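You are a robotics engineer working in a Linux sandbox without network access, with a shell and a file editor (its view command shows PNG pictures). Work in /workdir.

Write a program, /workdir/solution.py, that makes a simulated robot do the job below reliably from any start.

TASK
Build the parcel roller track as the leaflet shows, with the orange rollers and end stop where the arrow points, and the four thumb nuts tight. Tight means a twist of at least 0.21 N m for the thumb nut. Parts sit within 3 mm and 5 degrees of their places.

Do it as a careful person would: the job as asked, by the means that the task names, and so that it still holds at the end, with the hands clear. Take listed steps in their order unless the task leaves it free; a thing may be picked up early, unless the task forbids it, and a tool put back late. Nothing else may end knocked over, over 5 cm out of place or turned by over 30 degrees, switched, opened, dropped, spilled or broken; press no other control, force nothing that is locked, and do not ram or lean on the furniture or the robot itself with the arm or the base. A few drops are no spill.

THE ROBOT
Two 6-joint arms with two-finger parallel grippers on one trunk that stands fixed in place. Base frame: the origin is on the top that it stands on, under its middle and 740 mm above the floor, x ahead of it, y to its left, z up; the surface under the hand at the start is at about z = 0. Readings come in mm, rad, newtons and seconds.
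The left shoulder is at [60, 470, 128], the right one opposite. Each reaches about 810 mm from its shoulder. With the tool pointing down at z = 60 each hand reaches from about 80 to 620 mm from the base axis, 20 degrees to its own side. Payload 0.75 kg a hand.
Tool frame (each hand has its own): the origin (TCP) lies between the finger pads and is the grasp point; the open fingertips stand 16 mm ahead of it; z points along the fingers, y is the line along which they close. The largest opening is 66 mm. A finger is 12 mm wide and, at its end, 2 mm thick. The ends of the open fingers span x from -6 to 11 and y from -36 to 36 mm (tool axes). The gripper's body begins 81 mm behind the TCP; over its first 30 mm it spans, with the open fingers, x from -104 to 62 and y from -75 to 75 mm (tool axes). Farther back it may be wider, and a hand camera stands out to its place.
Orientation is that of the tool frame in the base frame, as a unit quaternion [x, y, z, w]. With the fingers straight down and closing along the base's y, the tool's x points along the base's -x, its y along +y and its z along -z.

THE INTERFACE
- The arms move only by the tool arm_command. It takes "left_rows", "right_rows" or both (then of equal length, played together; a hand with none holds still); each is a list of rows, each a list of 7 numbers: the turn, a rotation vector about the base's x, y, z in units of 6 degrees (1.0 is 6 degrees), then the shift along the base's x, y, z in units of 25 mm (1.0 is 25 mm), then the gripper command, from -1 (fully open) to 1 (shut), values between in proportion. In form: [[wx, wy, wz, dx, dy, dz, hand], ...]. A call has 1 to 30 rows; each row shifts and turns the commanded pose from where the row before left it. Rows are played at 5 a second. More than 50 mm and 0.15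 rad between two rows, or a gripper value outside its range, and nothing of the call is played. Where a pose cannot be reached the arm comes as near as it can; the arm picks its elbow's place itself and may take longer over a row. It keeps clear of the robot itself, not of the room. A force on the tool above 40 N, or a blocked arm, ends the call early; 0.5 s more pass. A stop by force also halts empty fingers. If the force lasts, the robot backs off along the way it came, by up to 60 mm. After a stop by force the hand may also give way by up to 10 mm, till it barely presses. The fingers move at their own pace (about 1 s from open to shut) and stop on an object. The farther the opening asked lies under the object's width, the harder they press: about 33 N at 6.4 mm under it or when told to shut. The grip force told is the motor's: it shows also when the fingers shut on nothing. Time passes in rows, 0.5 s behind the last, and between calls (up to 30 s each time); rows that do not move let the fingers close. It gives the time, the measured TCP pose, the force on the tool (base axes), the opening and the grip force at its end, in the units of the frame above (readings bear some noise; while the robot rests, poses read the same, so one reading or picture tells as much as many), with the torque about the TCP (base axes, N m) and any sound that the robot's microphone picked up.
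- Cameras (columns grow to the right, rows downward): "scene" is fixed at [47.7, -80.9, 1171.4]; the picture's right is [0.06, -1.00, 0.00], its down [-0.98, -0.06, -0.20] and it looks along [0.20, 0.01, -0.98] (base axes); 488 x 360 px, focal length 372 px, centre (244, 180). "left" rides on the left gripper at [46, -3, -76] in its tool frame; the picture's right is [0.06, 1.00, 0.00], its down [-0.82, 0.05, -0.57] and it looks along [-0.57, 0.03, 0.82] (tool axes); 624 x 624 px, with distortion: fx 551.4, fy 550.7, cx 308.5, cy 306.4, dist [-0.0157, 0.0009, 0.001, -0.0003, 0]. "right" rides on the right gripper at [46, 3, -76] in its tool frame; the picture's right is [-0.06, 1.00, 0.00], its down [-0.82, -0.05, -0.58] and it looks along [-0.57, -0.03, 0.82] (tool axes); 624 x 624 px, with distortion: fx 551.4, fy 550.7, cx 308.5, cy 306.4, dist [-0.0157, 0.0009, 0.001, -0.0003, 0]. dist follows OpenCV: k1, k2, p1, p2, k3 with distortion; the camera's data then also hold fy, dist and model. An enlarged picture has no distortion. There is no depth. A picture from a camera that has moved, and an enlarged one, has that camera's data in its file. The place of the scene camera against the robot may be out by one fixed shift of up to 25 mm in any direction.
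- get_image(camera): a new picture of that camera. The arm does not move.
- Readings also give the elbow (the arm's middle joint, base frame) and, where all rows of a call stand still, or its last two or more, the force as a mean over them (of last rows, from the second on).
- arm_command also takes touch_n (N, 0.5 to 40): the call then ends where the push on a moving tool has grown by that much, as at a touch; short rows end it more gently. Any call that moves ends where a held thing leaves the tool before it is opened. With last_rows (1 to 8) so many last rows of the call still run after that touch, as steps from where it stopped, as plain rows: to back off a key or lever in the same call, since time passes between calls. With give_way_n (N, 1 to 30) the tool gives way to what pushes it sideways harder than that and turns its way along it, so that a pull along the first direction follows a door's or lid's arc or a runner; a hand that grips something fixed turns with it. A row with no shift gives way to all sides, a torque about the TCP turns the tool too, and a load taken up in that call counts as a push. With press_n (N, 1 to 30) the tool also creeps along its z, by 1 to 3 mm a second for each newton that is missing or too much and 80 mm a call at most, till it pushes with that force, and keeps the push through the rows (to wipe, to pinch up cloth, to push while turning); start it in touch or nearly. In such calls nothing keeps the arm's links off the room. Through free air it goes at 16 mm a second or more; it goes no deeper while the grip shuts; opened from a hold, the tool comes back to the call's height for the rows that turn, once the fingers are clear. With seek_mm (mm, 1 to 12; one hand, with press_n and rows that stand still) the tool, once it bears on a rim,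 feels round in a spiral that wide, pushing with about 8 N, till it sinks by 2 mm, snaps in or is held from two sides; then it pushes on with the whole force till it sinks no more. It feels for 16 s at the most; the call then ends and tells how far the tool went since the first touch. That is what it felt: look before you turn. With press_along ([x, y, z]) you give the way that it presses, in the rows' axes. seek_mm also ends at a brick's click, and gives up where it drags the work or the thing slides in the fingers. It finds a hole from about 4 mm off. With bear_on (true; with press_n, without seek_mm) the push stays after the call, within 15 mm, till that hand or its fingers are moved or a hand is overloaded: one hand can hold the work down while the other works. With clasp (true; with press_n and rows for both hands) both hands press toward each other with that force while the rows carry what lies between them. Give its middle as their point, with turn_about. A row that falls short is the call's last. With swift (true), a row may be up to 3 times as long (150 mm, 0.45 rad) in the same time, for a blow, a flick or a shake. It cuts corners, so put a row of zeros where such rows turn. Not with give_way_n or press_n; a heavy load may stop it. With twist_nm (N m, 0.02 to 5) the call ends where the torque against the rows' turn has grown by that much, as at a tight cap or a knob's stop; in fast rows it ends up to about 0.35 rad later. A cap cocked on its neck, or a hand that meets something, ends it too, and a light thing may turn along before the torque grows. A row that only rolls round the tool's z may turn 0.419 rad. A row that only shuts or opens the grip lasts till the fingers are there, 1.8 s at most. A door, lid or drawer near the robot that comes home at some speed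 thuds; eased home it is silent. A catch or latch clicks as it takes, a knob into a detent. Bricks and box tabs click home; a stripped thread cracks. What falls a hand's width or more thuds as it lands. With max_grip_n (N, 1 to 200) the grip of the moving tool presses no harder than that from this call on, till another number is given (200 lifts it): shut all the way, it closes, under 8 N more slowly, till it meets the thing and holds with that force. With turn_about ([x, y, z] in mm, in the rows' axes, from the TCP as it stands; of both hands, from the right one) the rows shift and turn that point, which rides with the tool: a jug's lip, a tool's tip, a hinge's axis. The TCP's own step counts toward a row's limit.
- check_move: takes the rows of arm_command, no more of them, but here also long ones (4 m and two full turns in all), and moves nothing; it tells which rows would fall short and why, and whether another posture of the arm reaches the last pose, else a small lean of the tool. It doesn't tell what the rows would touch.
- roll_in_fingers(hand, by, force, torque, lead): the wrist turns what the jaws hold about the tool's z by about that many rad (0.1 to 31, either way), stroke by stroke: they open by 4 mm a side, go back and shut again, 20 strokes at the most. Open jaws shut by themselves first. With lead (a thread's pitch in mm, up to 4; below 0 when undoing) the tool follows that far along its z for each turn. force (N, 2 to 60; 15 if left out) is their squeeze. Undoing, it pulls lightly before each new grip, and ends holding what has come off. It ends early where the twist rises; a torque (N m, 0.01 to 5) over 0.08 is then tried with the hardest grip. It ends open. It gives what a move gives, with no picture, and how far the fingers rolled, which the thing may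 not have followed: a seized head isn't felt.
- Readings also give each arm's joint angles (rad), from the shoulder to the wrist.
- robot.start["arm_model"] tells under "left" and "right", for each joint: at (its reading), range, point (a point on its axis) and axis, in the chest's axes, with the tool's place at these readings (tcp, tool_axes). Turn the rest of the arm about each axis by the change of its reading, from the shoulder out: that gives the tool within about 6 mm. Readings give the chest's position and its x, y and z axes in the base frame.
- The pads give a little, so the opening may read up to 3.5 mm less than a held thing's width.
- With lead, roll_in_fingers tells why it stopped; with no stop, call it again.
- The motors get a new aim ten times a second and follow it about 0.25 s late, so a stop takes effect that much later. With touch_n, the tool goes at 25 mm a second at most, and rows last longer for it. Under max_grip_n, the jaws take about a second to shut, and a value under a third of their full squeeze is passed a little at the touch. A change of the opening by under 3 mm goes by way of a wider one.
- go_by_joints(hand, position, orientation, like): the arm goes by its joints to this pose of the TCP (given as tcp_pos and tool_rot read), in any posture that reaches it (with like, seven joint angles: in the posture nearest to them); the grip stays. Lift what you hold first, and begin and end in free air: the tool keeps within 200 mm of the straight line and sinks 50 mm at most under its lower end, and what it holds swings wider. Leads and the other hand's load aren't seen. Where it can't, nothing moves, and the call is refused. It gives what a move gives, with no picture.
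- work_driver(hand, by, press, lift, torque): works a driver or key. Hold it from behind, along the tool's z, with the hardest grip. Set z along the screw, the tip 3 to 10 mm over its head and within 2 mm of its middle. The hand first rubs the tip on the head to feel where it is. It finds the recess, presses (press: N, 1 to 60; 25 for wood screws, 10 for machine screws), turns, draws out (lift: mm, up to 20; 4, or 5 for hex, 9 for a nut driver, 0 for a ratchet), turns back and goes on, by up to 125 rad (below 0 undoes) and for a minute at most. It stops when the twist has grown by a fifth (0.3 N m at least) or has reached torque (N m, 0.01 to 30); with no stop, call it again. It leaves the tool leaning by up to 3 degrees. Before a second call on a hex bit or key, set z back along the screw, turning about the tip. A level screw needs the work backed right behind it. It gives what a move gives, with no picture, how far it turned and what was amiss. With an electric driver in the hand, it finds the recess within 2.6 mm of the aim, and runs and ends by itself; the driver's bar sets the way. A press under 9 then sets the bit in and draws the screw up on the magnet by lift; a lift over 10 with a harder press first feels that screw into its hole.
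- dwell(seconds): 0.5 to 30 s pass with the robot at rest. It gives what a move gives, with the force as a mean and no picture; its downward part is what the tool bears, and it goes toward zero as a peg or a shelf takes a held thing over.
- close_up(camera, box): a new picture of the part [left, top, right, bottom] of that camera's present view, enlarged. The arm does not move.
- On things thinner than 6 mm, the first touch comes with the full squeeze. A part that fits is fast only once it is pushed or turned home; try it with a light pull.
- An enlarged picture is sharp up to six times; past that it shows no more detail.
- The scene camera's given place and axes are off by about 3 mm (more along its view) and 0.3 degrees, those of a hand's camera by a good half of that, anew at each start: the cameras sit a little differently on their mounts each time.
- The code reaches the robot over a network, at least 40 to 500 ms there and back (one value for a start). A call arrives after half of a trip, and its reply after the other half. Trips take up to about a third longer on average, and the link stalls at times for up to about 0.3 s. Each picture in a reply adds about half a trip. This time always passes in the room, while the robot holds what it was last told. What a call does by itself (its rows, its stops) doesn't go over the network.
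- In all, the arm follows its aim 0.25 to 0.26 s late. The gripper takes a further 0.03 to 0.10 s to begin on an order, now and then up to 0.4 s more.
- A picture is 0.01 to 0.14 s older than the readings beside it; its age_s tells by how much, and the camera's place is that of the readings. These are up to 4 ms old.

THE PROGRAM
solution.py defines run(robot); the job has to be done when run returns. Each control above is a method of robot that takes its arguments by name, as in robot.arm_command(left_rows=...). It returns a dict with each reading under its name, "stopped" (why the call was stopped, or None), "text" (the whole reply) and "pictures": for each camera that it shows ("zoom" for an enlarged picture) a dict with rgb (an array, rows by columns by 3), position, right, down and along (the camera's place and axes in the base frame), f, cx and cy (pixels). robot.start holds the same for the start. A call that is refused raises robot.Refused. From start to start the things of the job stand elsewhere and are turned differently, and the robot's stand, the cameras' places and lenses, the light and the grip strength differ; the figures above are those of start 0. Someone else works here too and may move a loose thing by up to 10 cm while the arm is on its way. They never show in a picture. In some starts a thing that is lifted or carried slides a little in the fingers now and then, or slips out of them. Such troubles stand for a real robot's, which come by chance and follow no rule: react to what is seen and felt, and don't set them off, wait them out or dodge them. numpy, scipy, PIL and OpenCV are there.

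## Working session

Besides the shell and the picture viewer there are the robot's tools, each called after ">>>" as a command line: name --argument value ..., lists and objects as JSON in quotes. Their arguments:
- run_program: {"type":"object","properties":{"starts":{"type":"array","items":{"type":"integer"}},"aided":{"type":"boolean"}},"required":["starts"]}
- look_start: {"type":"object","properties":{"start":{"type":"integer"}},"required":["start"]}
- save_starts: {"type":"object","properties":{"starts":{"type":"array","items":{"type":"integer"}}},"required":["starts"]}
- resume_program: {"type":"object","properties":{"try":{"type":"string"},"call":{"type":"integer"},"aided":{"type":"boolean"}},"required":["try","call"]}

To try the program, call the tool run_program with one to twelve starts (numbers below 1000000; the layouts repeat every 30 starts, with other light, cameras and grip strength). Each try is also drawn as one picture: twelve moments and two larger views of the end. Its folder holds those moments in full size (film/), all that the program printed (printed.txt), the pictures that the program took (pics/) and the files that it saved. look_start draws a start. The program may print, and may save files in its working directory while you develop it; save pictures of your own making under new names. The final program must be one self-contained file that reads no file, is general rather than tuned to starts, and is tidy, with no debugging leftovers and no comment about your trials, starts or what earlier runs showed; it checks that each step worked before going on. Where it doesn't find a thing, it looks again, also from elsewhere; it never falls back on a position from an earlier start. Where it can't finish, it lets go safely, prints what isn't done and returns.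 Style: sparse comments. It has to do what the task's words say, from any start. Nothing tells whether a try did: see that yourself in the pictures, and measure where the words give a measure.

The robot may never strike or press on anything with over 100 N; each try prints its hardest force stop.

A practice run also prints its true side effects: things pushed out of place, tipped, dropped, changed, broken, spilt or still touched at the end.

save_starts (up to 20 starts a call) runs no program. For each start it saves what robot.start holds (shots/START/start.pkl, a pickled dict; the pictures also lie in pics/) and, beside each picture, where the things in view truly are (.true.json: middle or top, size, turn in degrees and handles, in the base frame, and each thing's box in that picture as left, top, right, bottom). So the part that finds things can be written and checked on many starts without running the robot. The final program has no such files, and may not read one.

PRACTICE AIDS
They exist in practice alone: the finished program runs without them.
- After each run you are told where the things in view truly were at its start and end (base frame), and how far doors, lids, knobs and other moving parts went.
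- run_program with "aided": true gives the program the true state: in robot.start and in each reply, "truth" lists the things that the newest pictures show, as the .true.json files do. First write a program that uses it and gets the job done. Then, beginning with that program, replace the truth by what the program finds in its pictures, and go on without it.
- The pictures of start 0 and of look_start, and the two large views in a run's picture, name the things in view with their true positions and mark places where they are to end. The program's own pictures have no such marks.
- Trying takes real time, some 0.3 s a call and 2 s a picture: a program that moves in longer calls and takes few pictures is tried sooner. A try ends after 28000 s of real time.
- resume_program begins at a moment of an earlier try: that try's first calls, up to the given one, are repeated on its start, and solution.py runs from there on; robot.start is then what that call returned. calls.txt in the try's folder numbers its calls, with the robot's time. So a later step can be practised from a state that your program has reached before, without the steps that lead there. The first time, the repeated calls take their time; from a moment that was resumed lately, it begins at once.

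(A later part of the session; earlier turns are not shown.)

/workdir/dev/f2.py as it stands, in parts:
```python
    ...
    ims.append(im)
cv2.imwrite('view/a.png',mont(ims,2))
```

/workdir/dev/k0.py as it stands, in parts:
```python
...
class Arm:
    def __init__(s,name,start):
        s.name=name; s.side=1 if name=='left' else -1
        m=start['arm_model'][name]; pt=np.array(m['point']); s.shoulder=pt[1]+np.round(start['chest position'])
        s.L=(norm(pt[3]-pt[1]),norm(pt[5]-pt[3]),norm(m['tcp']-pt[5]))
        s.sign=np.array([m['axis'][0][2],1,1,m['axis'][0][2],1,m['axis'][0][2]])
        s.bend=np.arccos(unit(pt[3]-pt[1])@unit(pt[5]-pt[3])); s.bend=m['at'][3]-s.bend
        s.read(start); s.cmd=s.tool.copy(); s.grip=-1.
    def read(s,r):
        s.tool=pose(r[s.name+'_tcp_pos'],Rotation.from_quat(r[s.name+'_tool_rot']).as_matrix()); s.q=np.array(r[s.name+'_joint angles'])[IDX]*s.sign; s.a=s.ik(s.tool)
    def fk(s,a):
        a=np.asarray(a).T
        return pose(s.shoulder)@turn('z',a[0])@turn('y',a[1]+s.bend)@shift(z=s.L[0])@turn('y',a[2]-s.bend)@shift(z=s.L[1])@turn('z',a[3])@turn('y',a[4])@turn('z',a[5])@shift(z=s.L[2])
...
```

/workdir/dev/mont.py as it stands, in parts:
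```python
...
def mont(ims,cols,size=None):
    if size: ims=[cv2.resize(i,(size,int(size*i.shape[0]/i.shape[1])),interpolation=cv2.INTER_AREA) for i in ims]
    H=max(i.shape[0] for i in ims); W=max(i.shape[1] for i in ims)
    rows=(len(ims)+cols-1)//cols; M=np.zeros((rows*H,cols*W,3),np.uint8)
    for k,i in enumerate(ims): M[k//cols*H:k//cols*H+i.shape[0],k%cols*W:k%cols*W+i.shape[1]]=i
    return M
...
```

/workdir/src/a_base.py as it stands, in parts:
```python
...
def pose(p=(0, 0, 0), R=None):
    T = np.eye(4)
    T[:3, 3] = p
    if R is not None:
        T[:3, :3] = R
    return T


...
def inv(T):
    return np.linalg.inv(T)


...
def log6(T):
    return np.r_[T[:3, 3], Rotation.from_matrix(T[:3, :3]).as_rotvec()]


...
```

```bash
cd /workdir; cat > dev/s1.py <<'E'
import pickle,glob,cv2,numpy as np,sys
sys.path.insert(0,'dev'); from mont import mont
ims=[]
for n in (0,3,13,23,26,28):
    L=pickle.load(open('runs/009_start%d/log.pkl'%n,'rb'))['log']; p=L[0]['pic']; T=[l for l in L if l['tag']=='tile']
    print(n,len(T),[(t['box'][0]//1,round(t['pic']['f']/p['f'],3),t['pic']['rgb'].shape[:2],np.abs(np.array(t['pic']['along'])-p['along']).max()) for t in T[:2]])
    s=1/1.3; x,y=np.meshgrid(np.arange(720,0,-1/s),np.arange(700,-560,-1/s),indexing='ij'); X=np.stack([x,y,x*0+8],-1); out=np.zeros(x.shape+(3,),np.uint8)
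    for l in [L[0]]+T:
        q=l['pic']; d=X-q['position']; z=d@q['along']; u=(q['cx']-.5+q['f']*(d@q['right'])/z).astype('f4'); v=(q['cy']-.5+q['f']*(d@q['down'])/z).astype('f4')
        m=(u>0)&(v>0)&(u<q['rgb'].shape[1]-1)&(v<q['rgb'].shape[0]-1); out[m]=cv2.remap(q['rgb'][:,:,::-1],u,v,cv2.INTER_LINEAR)[m]
    cv2.putText(out,str(n),(5,25),0,1,(0,0,255),2); ims.append(out)
cv2.imwrite('view/a.png',mont(ims,2))
E
python3 dev/s1.py
cat > dev/s2.py <<'E'
import pickle,numpy as np
np.set_printoptions(precision=1,suppress=True,linewidth=200)
for n in (0,1,3,6,13,19,23,26,28,11):
    M=pickle.load(open('runs/009_start%d/log.pkl'%n,'rb'))['moves']
    for i,m in enumerate(M):
        if 'mark' in m:
            h=m['mark']; S=M[i:i+39]; U=np.array([s[h]['u'] for s in S]); A=np.array([s[h]['a'] for s in S]); E=(U-A)*1000
            if n==0 and h=='left':
                for s,u,a,e in zip(S,U,A,E): print(round(s['t'],1),(u-U[0])*1000,(a-U[0])*1000,np.array(s[h]['f']))
            up=E[28:31].mean(0); dn=E[16:19].mean(0)
            print(n,h,'b',(up+dn)/2,'d',(up-dn)/2,'creep',(A[-1]-A[-4])*1000,'a',A[0],'dt',round(S[20]['t']-S[19]['t'],2))
E
python3 dev/s2.py
```

```text
0 6 [(np.float64(18.0), 2.994, (360, 488), np.float64(0.0)), (np.float64(18.0), 2.994, (360, 488), np.float64(0.0))]
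3 9 [(np.float64(82.0), 2.994, (360, 488), np.float64(0.0)), (np.float64(82.0), 2.994, (360, 488), np.float64(0.0))]
13 9 [(np.float64(0.0), 2.994, (360, 488), np.float64(0.0)), (np.float64(0.0), 2.994, (360, 488), np.float64(0.0))]
23 9 [(np.float64(123.0), 2.994, (360, 488), np.float64(0.0)), (np.float64(123.0), 2.994, (360, 488), np.float64(0.0))]
26 9 [(np.float64(57.0), 2.994, (360, 488), np.float64(0.0)), (np.float64(57.0), 2.994, (360, 488), np.float64(0.0))]
28 9 [(np.float64(57.0), 2.994, (360, 488), np.float64(0.0)), (np.float64(57.0), 2.994, (360, 488), np.float64(0.0))]
24.8 [0. 0. 0. 0. 0. 0.] [ 0.1 10.2  5.9 -4.5 -2.6  5.5] [ 4.4 -2.2  0.6]
25.5 [2. 4. 4. 2. 2. 2.] [ 0.2 10.3  7.5 -5.4 -2.5  3.9] [ 3.8 -1.7  0.7]
26.3 [4. 8. 8. 4. 4. 4.] [ 1.3  9.  12.8 -2.4  1.5  4.1] [ 1.3 -1.3 -0.2]
27.1 [ 6. 12. 12.  6.  6.  6.] [ 3.7  8.1 17.7  0.5  1.1  7.6] [ 2.  -1.2  0.4]
27.9 [ 8. 16. 16.  8.  8.  8.] [ 7.8 10.2 17.9  0.8  7.7  9.5] [ 1.1 -0.3  1.2]
28.6 [10. 20. 20. 10. 10. 10.] [10.8  9.4 22.9  2.   6.1 12.1] [ 0.5 -1.   1.5]
29.4 [12. 24. 24. 12. 12. 12.] [11.2 10.7 28.5  7.9  6.3 14.7] [-0.2  0.   1.9]
30.2 [10. 20. 20. 10. 10. 10.] [11.1 11.5 28.6  6.9  7.2 12.9] [0.3 0.  0.7]
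31.0 [ 8. 16. 16.  8.  8.  8.] [11.1 11.5 28.6  6.9  7.2 12.9] [-2.3  1.  -0.4]
31.7 [ 6. 12. 12.  6.  6.  6.] [ 7.9 12.2 27.6  4.9  6.7 10.3] [-0.9  0.3 -1.3]
32.5 [4. 8. 8. 4. 4. 4.] [ 6.4 11.7 25.   2.7 -0.1  7.5] [ 0.7  0.  -0.5]
33.3 [2. 4. 4. 2. 2. 2.] [ 3.8 12.3 20.4  0.7  3.1  5.6] [ 0.   0.2 -0.5]
34.0 [0. 0. 0. 0. 0. 0.] [ 3.7  8.9 16.9 -3.3 -0.7  4.8] [ 2.1 -0.3 -1. ]
34.8 [-2. -4. -4. -2. -2. -2.] [ 3.   8.8 10.9 -7.2 -0.8  5.2] [ 0.8 -0.1 -1.5]
35.6 [-4. -8. -8. -4. -4. -4.] [ 1.3  0.4 12.4 -6.5 -4.7  3.3] [ 1.1  0.  -3. ]
36.3 [ -6. -12. -12.  -6.  -6.  -6.] [-2.5 -2.1  6.6 -7.5 -3.5 -0.2] [ 0.6  0.1 -2. ]
37.3 [ -8. -16. -16.  -8.  -8.  -8.] [-4.7 -5.4 -0.2 -5.7 -6.  -2.9] [ 1.4  0.8 -0.9]
38.1 [-10. -20. -20. -10. -10. -10.] [ -6.6  -8.8  -4.6 -10.5  -7.   -3.4] [ 1.1 -0.8 -1. ]
38.9 [-12. -24. -24. -12. -12. -12.] [ -7.9 -11.3  -6.9 -11.5  -9.5  -4.5] [ 0.9 -0.6 -2.6]
39.6 [-10. -20. -20. -10. -10. -10.] [ -8.4 -12.3  -7.8 -15.3 -13.8  -3.8] [ 0.6  0.8 -0.5]
40.4 [ -8. -16. -16.  -8.  -8.  -8.] [ -7.5 -13.2  -6.9 -15.3 -13.7  -3. ] [ 0.5 -0.6 -0.6]
41.2 [ -6. -12. -12.  -6.  -6.  -6.] [ -8.2 -13.2  -8.3 -11.4  -6.2  -4.9] [-0.7 -0.9 -0.8]
41.9 [-4. -8. -8. -4. -4. -4.] [ -5.2 -13.2  -5.8  -9.6  -7.7  -2.4] [ 1.  -0.9  2.4]
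42.7 [-2. -4. -4. -2. -2. -2.] [ -0.3 -13.7  -0.4  -9.7  -8.1   2.6] [ 0.3 -0.4  0.4]
43.5 [0. 0. 0. 0. 0. 0.] [  0.2 -11.3   6.1  -3.   -7.3   5.1] [ 0.9 -0.6  0.8]
44.2 [2. 4. 4. 2. 2. 2.] [  2.2 -10.5  10.9  -3.9  -6.7   7.4] [0.5 0.  1.8]
45.0 [4. 8. 8. 4. 4. 4.] [ 4.1  0.  12.3 -1.5  4.7  8.6] [-0.8  0.4  0. ]
45.8 [ 6. 12. 12.  6.  6.  6.] [ 7.  -0.7 18.6 -2.4  1.  11.8] [ 0.9 -1.5  2. ]
46.5 [ 8. 16. 16.  8.  8.  8.] [ 6.7  1.2 22.9  6.2  0.8 10.7] [ 0.1 -0.5  0.6]
47.3 [10. 20. 20. 10. 10. 10.] [10.9  6.7 27.9  4.8  2.9 15.4] [-0.6 -0.3  2.2]
48.1 [12. 24. 24. 12. 12. 12.] [13.1 14.6 30.3  6.3  8.6 17. ] [-0.3  0.2 -0.2]
48.9 [0. 0. 0. 0. 0. 0.] [ 6.7 13.2 20.6 -5.  -0.5  6.3] [ 0.2 -0.2 -2.1]
49.6 [-2. -4. -4. -2. -2. -2.] [ 4.1  6.4 16.2 -4.4 -4.7  3.5] [ 0.8 -0.2 -2. ]
50.4 [-4. -8. -8. -4. -4. -4.] [ 0.1  1.4 14.6 -4.6 -7.  -0.5] [ 0.6  0.3 -1.9]
51.4 [ -6. -12. -12.  -6.  -6.  -6.] [-5.3 -1.3  9.  -4.7 -7.7 -5.8] [ 0.8  0.7 -1. ]
52.1 [ -8. -16. -16.  -8.  -8.  -8.] [-6.6 -4.5  2.9 -8.5 -9.  -6. ] [ 0.5  0.1 -2.3]
54.7 [ -8. -16. -16.  -8.  -8.  -8.] [-6.4 -3.7 -2.3 -9.5 -7.3 -5.5] [ 1.1  0.1 -1.4]
57.2 [ -8. -16. -16.  -8.  -8.  -8.] [-6.2 -6.5 -2.2 -9.5 -9.2 -5.4] [ 0.9 -0.2 -2. ]
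59.8 [ -8. -16. -16.  -8.  -8.  -8.] [-7.8 -6.5 -4.2 -8.6 -8.9 -7.2] [ 0.3  0.3 -1.5]
0 left b [ -1.9   0.5 -11.6   1.7   1.7  -5.4] d [ 1.7 12.   4.5  2.5  4.2  1. ] creep [-1.2 -2.  -7.1 -0.   0.1 -1.2] a [-0.4  0.1  1.8 -0.   1.3 -0.4] dt 0.8
0 right b [ -5.4   0.1   0.1  15.  -12.1 -12.7] d [ 1.9 10.6  4.4  2.9  2.5  1.9] creep [-0.5 -3.2 -3.9 -1.5  0.1 -0.1] a [ 0.8 -0.1  2.1 -0.   1.2  0.8] dt 0.9
1 left b [ 7.   5.3 -7.4 -6.9 -3.1  8.8] d [-0.1  9.3  7.1  2.1 -0.4 -0.7] creep [-0.3 -0.7 -5.  -2.2  0.4  0.5] a [-0.4 -0.3  2.2  0.   1.2 -0.4] dt 1.0
1 right b [ -3.9 -12.2  -1.4  14.4  -4.3  -3.4] d [ 2.4 16.8  2.7  2.   3.   2.7] creep [-0.8 -3.  -6.3  1.   0.4 -1. ] a [ 1.   0.5  1.1 -0.   1.5  1. ] dt 1.0
3 left b [  6.3  -1.6  -5.1 -11.3  -3.7  10.6] d [ 3.   9.7  8.   1.7  2.8 -0.9] creep [-1.1 -3.5 -4.6 -0.2 -1.9 -1. ] a [-0.9  0.1  1.8  0.   1.3 -0.9] dt 1.1
3 right b [-3.3 -7.2 -3.6  9.7  3.3 -6.8] d [ 1.2 14.2  2.1  0.7  4.  -0.8] creep [-0.1 -2.1 -3.8 -0.6  1.5  0. ] a [ 0.6  0.3  1.6 -0.   1.3  0.6] dt 1.0
6 left b [ 1.2  3.1 -5.1 -6.6 -4.4  6.8] d [ 2.2 10.   6.9  0.8  2.   1.9] creep [-2.6 -3.2 -3.5  0.1 -0.5 -2.7] a [-1.  -0.   1.9  0.   1.2 -1. ] dt 0.9
6 right b [  2.8  13.1 -12.5  -1.8  -1.5   2.7] d [ 1.5 11.8  3.8  4.   1.5 -1.4] creep [-0.8 -3.4 -3.9 -1.   0.2  1.5] a [1.1 0.2 1.7 0.  1.3 1.1] dt 0.8
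13 left b [ -0.3  -2.9 -15.7   2.2   6.4   3. ] d [ 2.6 15.9  3.5  3.8  5.7  0.9] creep [-1.  -5.3 -2.   0.9 -2.7  0.8] a [-0.7  0.4  1.4 -0.   1.4 -0.7] dt 0.9
13 right b [ -0.3   6.  -23.8  -1.5   7.7  -0.3] d [ 1.9 15.9  1.9  0.3 -0.6  4.4] creep [-0.5 -9.6  6.3 -0.6 -8.   1.5] a [ 0.8  0.7  0.9 -0.   1.6  0.9] dt 0.9
19 left b [ 3.3 -1.  -8.8 -7.2  2.5  1.5] d [ 1.5  9.4  6.5  2.2  3.2 -0.1] creep [ 0.8 -3.7 -2.9 -2.2 -3.2  1.6] a [-0.7 -0.1  2.   0.   1.2 -0.7] dt 1.1
19 right b [ -5.5  -4.5   0.2  13.6  -9.2 -11.4] d [ 3.6 11.8  3.6  0.8  3.4  0.1] creep [-3.3 -2.5 -5.3  2.2  1.8 -2. ] a [ 0.9  0.   1.9 -0.   1.3  0.9] dt 1.0
23 left b [-3.   9.2 -1.2  2.6 -6.5 -1.1] d [3.2 8.7 6.2 2.2 2.1 4.4] creep [ 0.2 -1.9 -2.9 -1.7 -2.3  0.8] a [-0.4 -0.3  2.3  0.   1.2 -0.4] dt 0.8
23 right b [ -3.1   6.1 -18.4   2.9   9.2  -5.1] d [ 0.6 15.4  1.8  0.9  3.9 -2.5] creep [-0.4 -6.3 -2.  -1.5 -3.3 -0.3] a [ 1.2  0.5  1.2 -0.   1.4  1.2] dt 0.7
26 left b [ 9.1  6.9 -4.2 -8.2 -5.9  9.6] d [ 1.9  9.1  6.6  2.3  2.3 -1.7] creep [-2.5 -3.  -3.9  2.4 -1.7 -3.3] a [-0.7 -0.3  2.2  0.   1.2 -0.7] dt 1.0
26 right b [-7.1 -9.8 -9.1 13.   1.8 -8.2] d [ 1.7 15.3  2.9  2.   1.2  0.6] creep [-0.2 -3.  -2.8 -1.7  1.6 -0.2] a [ 0.8  0.6  1.  -0.   1.5  0.8] dt 1.0
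28 left b [ 5.2 -7.1 -8.5 -9.5  2.   6.4] d [ 2.3 16.1  1.8  2.1  3.7  1.9] creep [-0.9 -4.1 -5.2  0.9  0.4 -1. ] a [-1.2  0.4  1.3  0.   1.4 -1.2] dt 0.9
28 right b [-3.1  7.3  0.3  7.8 -7.3 -4.8] d [-0.8  6.6  6.7  1.3  2.6 -0.9] creep [-1.4 -2.5 -2.6  1.8 -3.2 -4. ] a [ 0.6 -0.5  2.3 -0.   1.3  0.6] dt 0.9
11 left b [  1.8   2.9 -15.4  -5.2   5.8   7.3] d [ 4.6 11.1  6.2  1.3  3.7  3.8] creep [-1.2 -2.5 -4.1 -0.2  0.3  0.9] a [-1.2  0.2  1.7  0.   1.3 -1.2] dt 0.8
11 right b [ -1.5  23.1  -7.    1.9 -11.5  -3.4] d [ 1.4 10.7  5.7  3.4  4.2 -3.1] creep [ 0.3 -2.7 -5.7 -1.6 -1.5  0.8] a [ 1.1 -0.1  2.  -0.   1.2  1.1] dt 0.7
```

View /workdir/view/a.png

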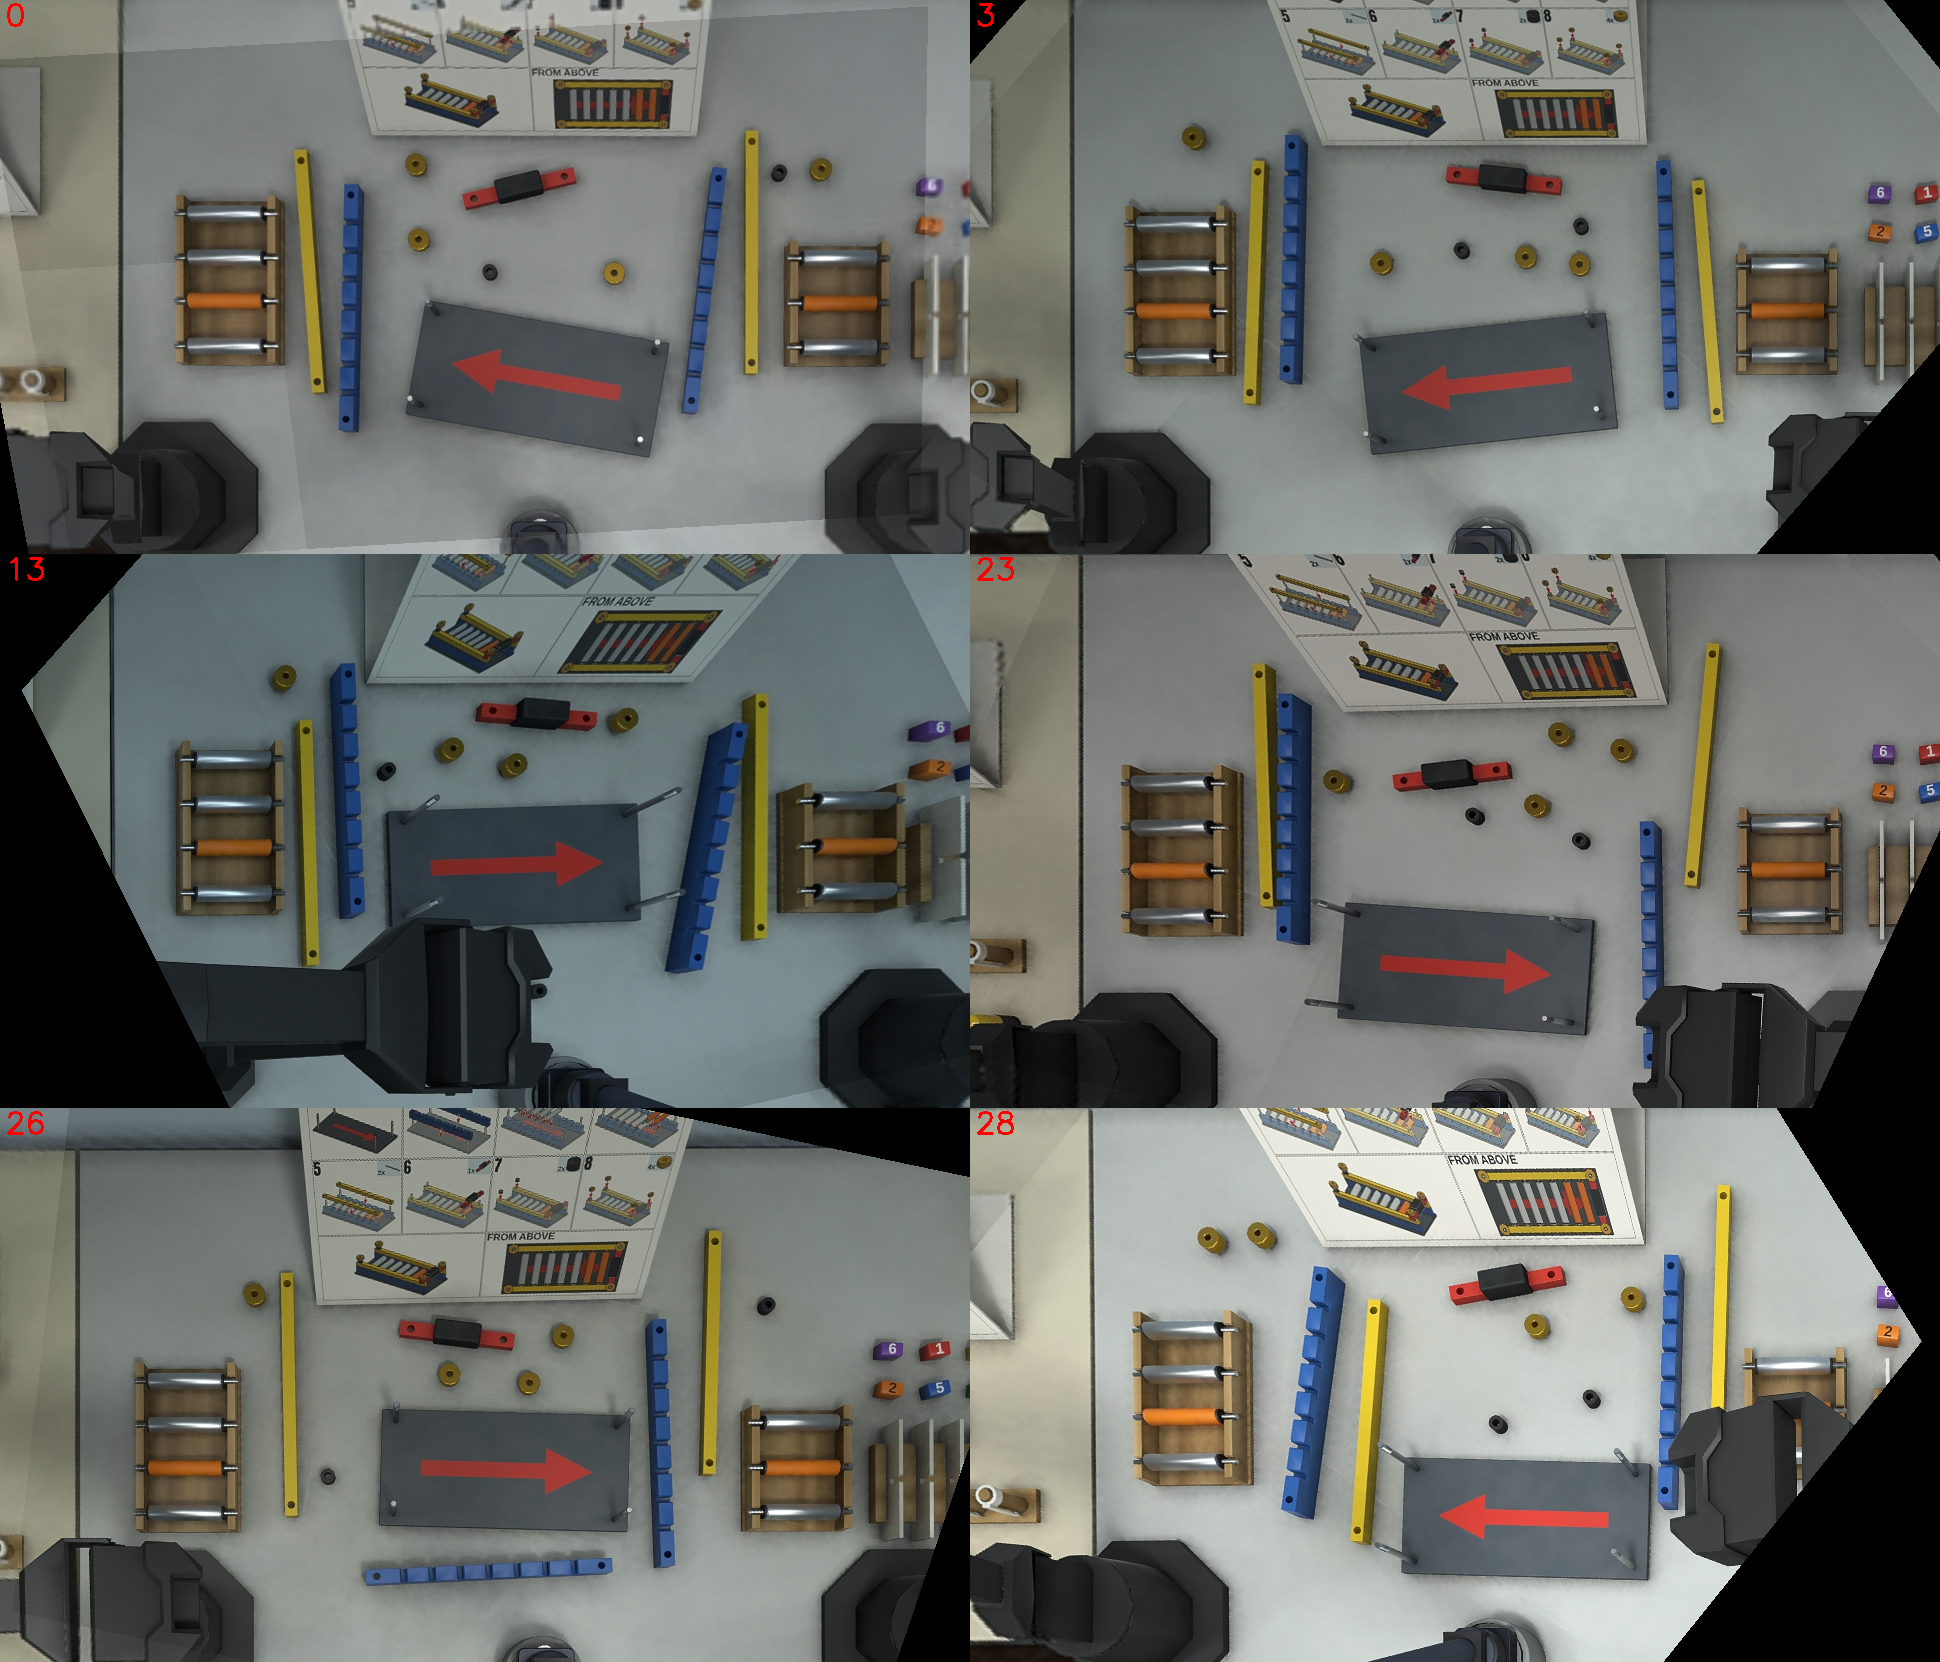

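```bash
cd /workdir; cat > dev/s3.py <<'E'
import sys; sys.path.insert(0,'dev')
from k0 import *
np.set_printoptions(precision=2,suppress=True,linewidth=200)
R=[];Z=[];ZZ=[]
for n in (0,1,3,6,13,19,23,26,28,11):
    D=pickle.load(open('runs/009_start%d/log.pkl'%n,'rb')); M=D['moves']
    for i,m in enumerate(M):
        if 'mark' in m:
            h=m['mark']; A=Arm(h,D['start']); S=M[i:i+39]; U=np.array([s[h]['u'] for s in S]); Q=np.array([s[h]['q'] for s in S]); a=np.array([s[h]['a'] for s in S])
            R+=[log6(inv(A.fk(x))@A.fk(q))*[1,1,1,1e3,1e3,1e3] for x,q in zip(a,Q)]
            if n==0 and h=='left':
                for u,q,x in list(zip(U,Q,a))[:34]: print((u-U[0])*1000,np.round((q-U[0])*1000),np.round(A.fk(x)[:3,3]-A.fk(U[0])[:3,3],1))
    for l in D['log']:
        if l['cam']!='scene':
            h=l['cam']; A=Arm(h,D['start']); A.read(l['read']); p=l['pic']; U,_,V=np.linalg.svd(np.c_[p['right'],p['down'],p['along']]); C=pose(p['position'],U@V)
            Z.append((n,h,inv(A.tool)@C,inv(A.fk(A.q))@C))
print('fk(q) vs tool',np.mean(R,0),np.std(R,0))
for k in(2,3):
    E=[]
    for key in set(z[:2] for z in Z):
        G=[z[k] for z in Z if z[:2]==key]; e=np.array([log6(inv(G[0])@g) for g in G]); E+=list((e-e.mean(0))*np.sqrt(len(G)/(len(G)-1)))
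    print('cam vs',k,np.std(E,0)*[1,1,1,1e3,1e3,1e3])
E
python3 dev/s3.py
```

```text
[0. 0. 0. 0. 0. 0.] [ 0.  9.  4. -5. -2.  5.] [-1.4 -0.2 -5.5]
[2. 4. 4. 2. 2. 2.] [ 0.  9.  8. -5. -2.  5.] [-1.9 -0.1 -6. ]
[4. 8. 8. 4. 4. 4.] [ 1.  9. 11. -3.  3.  7.] [-3.6  1.8 -7. ]
[ 6. 12. 12.  6.  6.  6.] [ 3.  9. 15. -0.  3.  7.] [-4.2  3.7 -8. ]
[ 8. 16. 16.  8.  8.  8.] [ 7.  9. 18. -0.  8. 10.] [-4.8  5.7 -8.8]
[10. 20. 20. 10. 10. 10.] [12.  9. 22. -0.  8. 14.] [-5.3  7.4 -9.9]
[12. 24. 24. 12. 12. 12.] [12. 11. 27.  7.  8. 15.] [ -6.3   9.3 -11.9]
[10. 20. 20. 10. 10. 10.] [12. 11. 27.  7.  8. 15.] [ -6.6   9.2 -12.2]
[ 8. 16. 16.  8.  8.  8.] [12. 11. 27.  7.  8. 14.] [ -6.6   9.2 -12.2]
[ 6. 12. 12.  6.  6.  6.] [ 8. 11. 27.  5.  7. 10.] [ -6.9   7.6 -12.2]
[4. 8. 8. 4. 4. 4.] [ 8. 11. 24. -0.  1. 10.] [ -5.4   5.8 -11.4]
[2. 4. 4. 2. 2. 2.] [ 3. 11. 20. -0.  3.  7.] [ -5.3   4.3 -10.3]
[0. 0. 0. 0. 0. 0.] [ 3.  9. 17. -3. -0.  5.] [-4.   2.8 -8.1]
[-2. -4. -4. -2. -2. -2.] [ 3.  8. 11. -7. -0.  5.] [-2.8  1.1 -6.4]
[-4. -8. -8. -4. -4. -4.] [ 1.  2. 10. -7. -2.  3.] [-2.7  0.5 -3.7]
[ -6. -12. -12.  -6.  -6.  -6.] [-4. -3.  6. -7. -2.  0.] [-2.1 -1.6 -1.1]
[ -8. -16. -16.  -8.  -8.  -8.] [-4. -5. -2. -7. -2.  0.] [-0.1 -3.1  2.1]
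[-10. -20. -20. -10. -10. -10.] [ -6.  -8.  -6. -10.  -6.  -2.] [ 0.5 -5.2  4.7]
[-12. -24. -24. -12. -12. -12.] [ -9. -13.  -6. -10. -11.  -6.] [ 1.2 -6.3  6.3]
[-10. -20. -20. -10. -10. -10.] [ -9. -13.  -8. -16. -13.  -4.] [ 1.8 -7.6  7. ]
[ -8. -16. -16.  -8.  -8.  -8.] [ -7. -13.  -8. -16. -11.  -2.] [ 1.7 -7.2  7.1]
[ -6. -12. -12.  -6.  -6.  -6.] [ -7. -13.  -8. -12.  -6.  -2.] [ 0.9 -6.3  7.4]
[-4. -8. -8. -4. -4. -4.] [ -6. -13.  -6. -10.  -6.   0.] [ 1.2 -4.8  6.7]
[-2. -4. -4. -2. -2. -2.] [  0. -13.  -1. -10.  -7.   5.] [ 0.7 -2.5  5.3]
[0. 0. 0. 0. 0. 0.] [  0. -11.   6.  -3.  -7.   5.] [-0.5 -0.3  2.5]
[2. 4. 4. 2. 2. 2.] [  1. -10.  10.  -3.  -6.   7.] [-1.6  0.9  0.8]
[4. 8. 8. 4. 4. 4.] [ 5. -1. 11. -2.  5.  8.] [-3.5  3.1 -3.5]
[ 6. 12. 12.  6.  6.  6.] [ 7.  1. 18. -2.  1. 10.] [-4.1  4.4 -5. ]
[ 8. 16. 16.  8.  8.  8.] [ 7.  1. 22.  5.  3. 12.] [-4.6  6.3 -6.9]
[10. 20. 20. 10. 10. 10.] [10.  8. 27.  3.  5. 15.] [ -5.8   8.3 -10.3]
[12. 24. 24. 12. 12. 12.] [12. 15. 29.  7. 10. 17.] [ -7.1  10.1 -13.8]
[0. 0. 0. 0. 0. 0.] [ 7. 13. 20. -5. -0.  7.] [ -4.7   4.  -10.7]
[-2. -4. -4. -2. -2. -2.] [ 5.  6. 17. -5. -6.  5.] [-3.1  2.3 -7. ]
[-4. -8. -8. -4. -4. -4.] [ 0.  1. 15. -5. -7.  1.] [-2.9  0.5 -4.7]
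fk(q) vs tool [ 0.1   0.03  0.   -0.07  0.82 -0.02] [0.26 0.26 0.3  1.14 1.09 1.38]
cam vs 2 [0.73 0.6  0.57 1.74 2.09 1.52]
cam vs 3 [0.77 0.64 0.66 1.77 2.01 1.73]
```

```bash
cd /workdir; ls runs; for r in runs/00[1-6]*; do python3 - $r <<'E'
import pickle,sys,os
f=sys.argv[1]+'/log.pkl'
if os.path.exists(f):
    L=pickle.load(open(f,'rb'))['log']; print(f,len(L),[(l['cam'][0],l['tag']) for l in L][:60])
E
done; grep -n "" runs/009_start0/calls.txt | head -20
```

```text
003_start0
004_start0
005_start0
006_start0
007_start0
008_start0
008_start19
008_start3
008_start8
009_start0
009_start1
009_start11
009_start13
009_start19
009_start23
009_start26
009_start28
009_start3
009_start6
runs/005_start0/log.pkl 28 [('l', 'bed'), ('l', 'bedz'), ('l', 'bed2'), ('l', 'bed2z'), ('l', 'stud'), ('l', 'studz'), ('l', 'stud2'), ('l', 'stud2z'), ('l', 'spacer'), ('l', 'spacerz'), ('l', 'nut'), ('l', 'nutz'), ('l', 'stop'), ('l', 'stopz'), ('l', 'rail'), ('l', 'railz'), ('l', 'rail2'), ('l', 'rail2z'), ('l', 'rail3'), ('l', 'rail3z'), ('l', 'rail4'), ('l', 'rail4z'), ('l', 'rack'), ('l', 'rackz'), ('l', 'rack2'), ('l', 'rack2z'), ('l', 'rack3'), ('l', 'rack3z')]
runs/006_start0/log.pkl 72 [('l', 'ax0'), ('l', 'ax0'), ('l', 'ax0'), ('l', 'ax0'), ('l', 'ax0'), ('l', 'ax0'), ('l', 'ax0'), ('l', 'ax0'), ('l', 'ax0'), ('l', 'ax0'), ('l', 'ax0'), ('l', 'ax0'), ('l', 'ax0'), ('l', 'ax0'), ('l', 'ax0'), ('l', 'ax0'), ('l', 'ax0'), ('l', 'ax0'), ('l', 'ax0'), ('l', 'ax0'), ('l', 'ax0'), ('l', 'ax0'), ('l', 'ax0'), ('l', 'ax0'), ('l', 'ax1'), ('l', 'ax1'), ('l', 'ax1'), ('l', 'ax1'), ('l', 'ax1'), ('l', 'ax1'), ('l', 'ax1'), ('l', 'ax1'), ('l', 'ax1'), ('l', 'ax1'), ('l', 'ax1'), ('l', 'ax1'), ('l', 'ax1'), ('l', 'ax1'), ('l', 'ax1'), ('l', 'ax1'), ('l', 'ax1'), ('l', 'ax1'), ('l', 'ax1'),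 ('l', 'ax1'), ('l', 'ax1'), ('l', 'ax1'), ('l', 'ax1'), ('l', 'ax1'), ('l', 'ax2'), ('l', 'ax2'), ('l', 'ax2'), ('l', 'ax2'), ('l', 'ax2'), ('l', 'ax2'), ('l', 'ax2'), ('l', 'ax2'), ('l', 'ax2'), ('l', 'ax2'), ('l', 'ax2'), ('l', 'ax2')]
1:1 4.2 s arm_command
2:2 4.3 s get_image
3:3 4.4 s close_up
4:4 4.5 s close_up
5:5 4.6 s close_up
6:6 4.7 s close_up
7:7 4.8 s close_up
8:8 4.8 s close_up
9:9 9.7 s arm_command
10:10 9.7 s get_image
11:11 12.2 s arm_command
12:12 12.2 s get_image
13:13 15.9 s arm_command
14:14 15.9 s get_image
15:15 18.2 s arm_command
16:16 18.2 s get_image
17:17 21.3 s arm_command
18:18 21.3 s get_image
19:19 24.8 s arm_command
20:20 25.5 s arm_command
```

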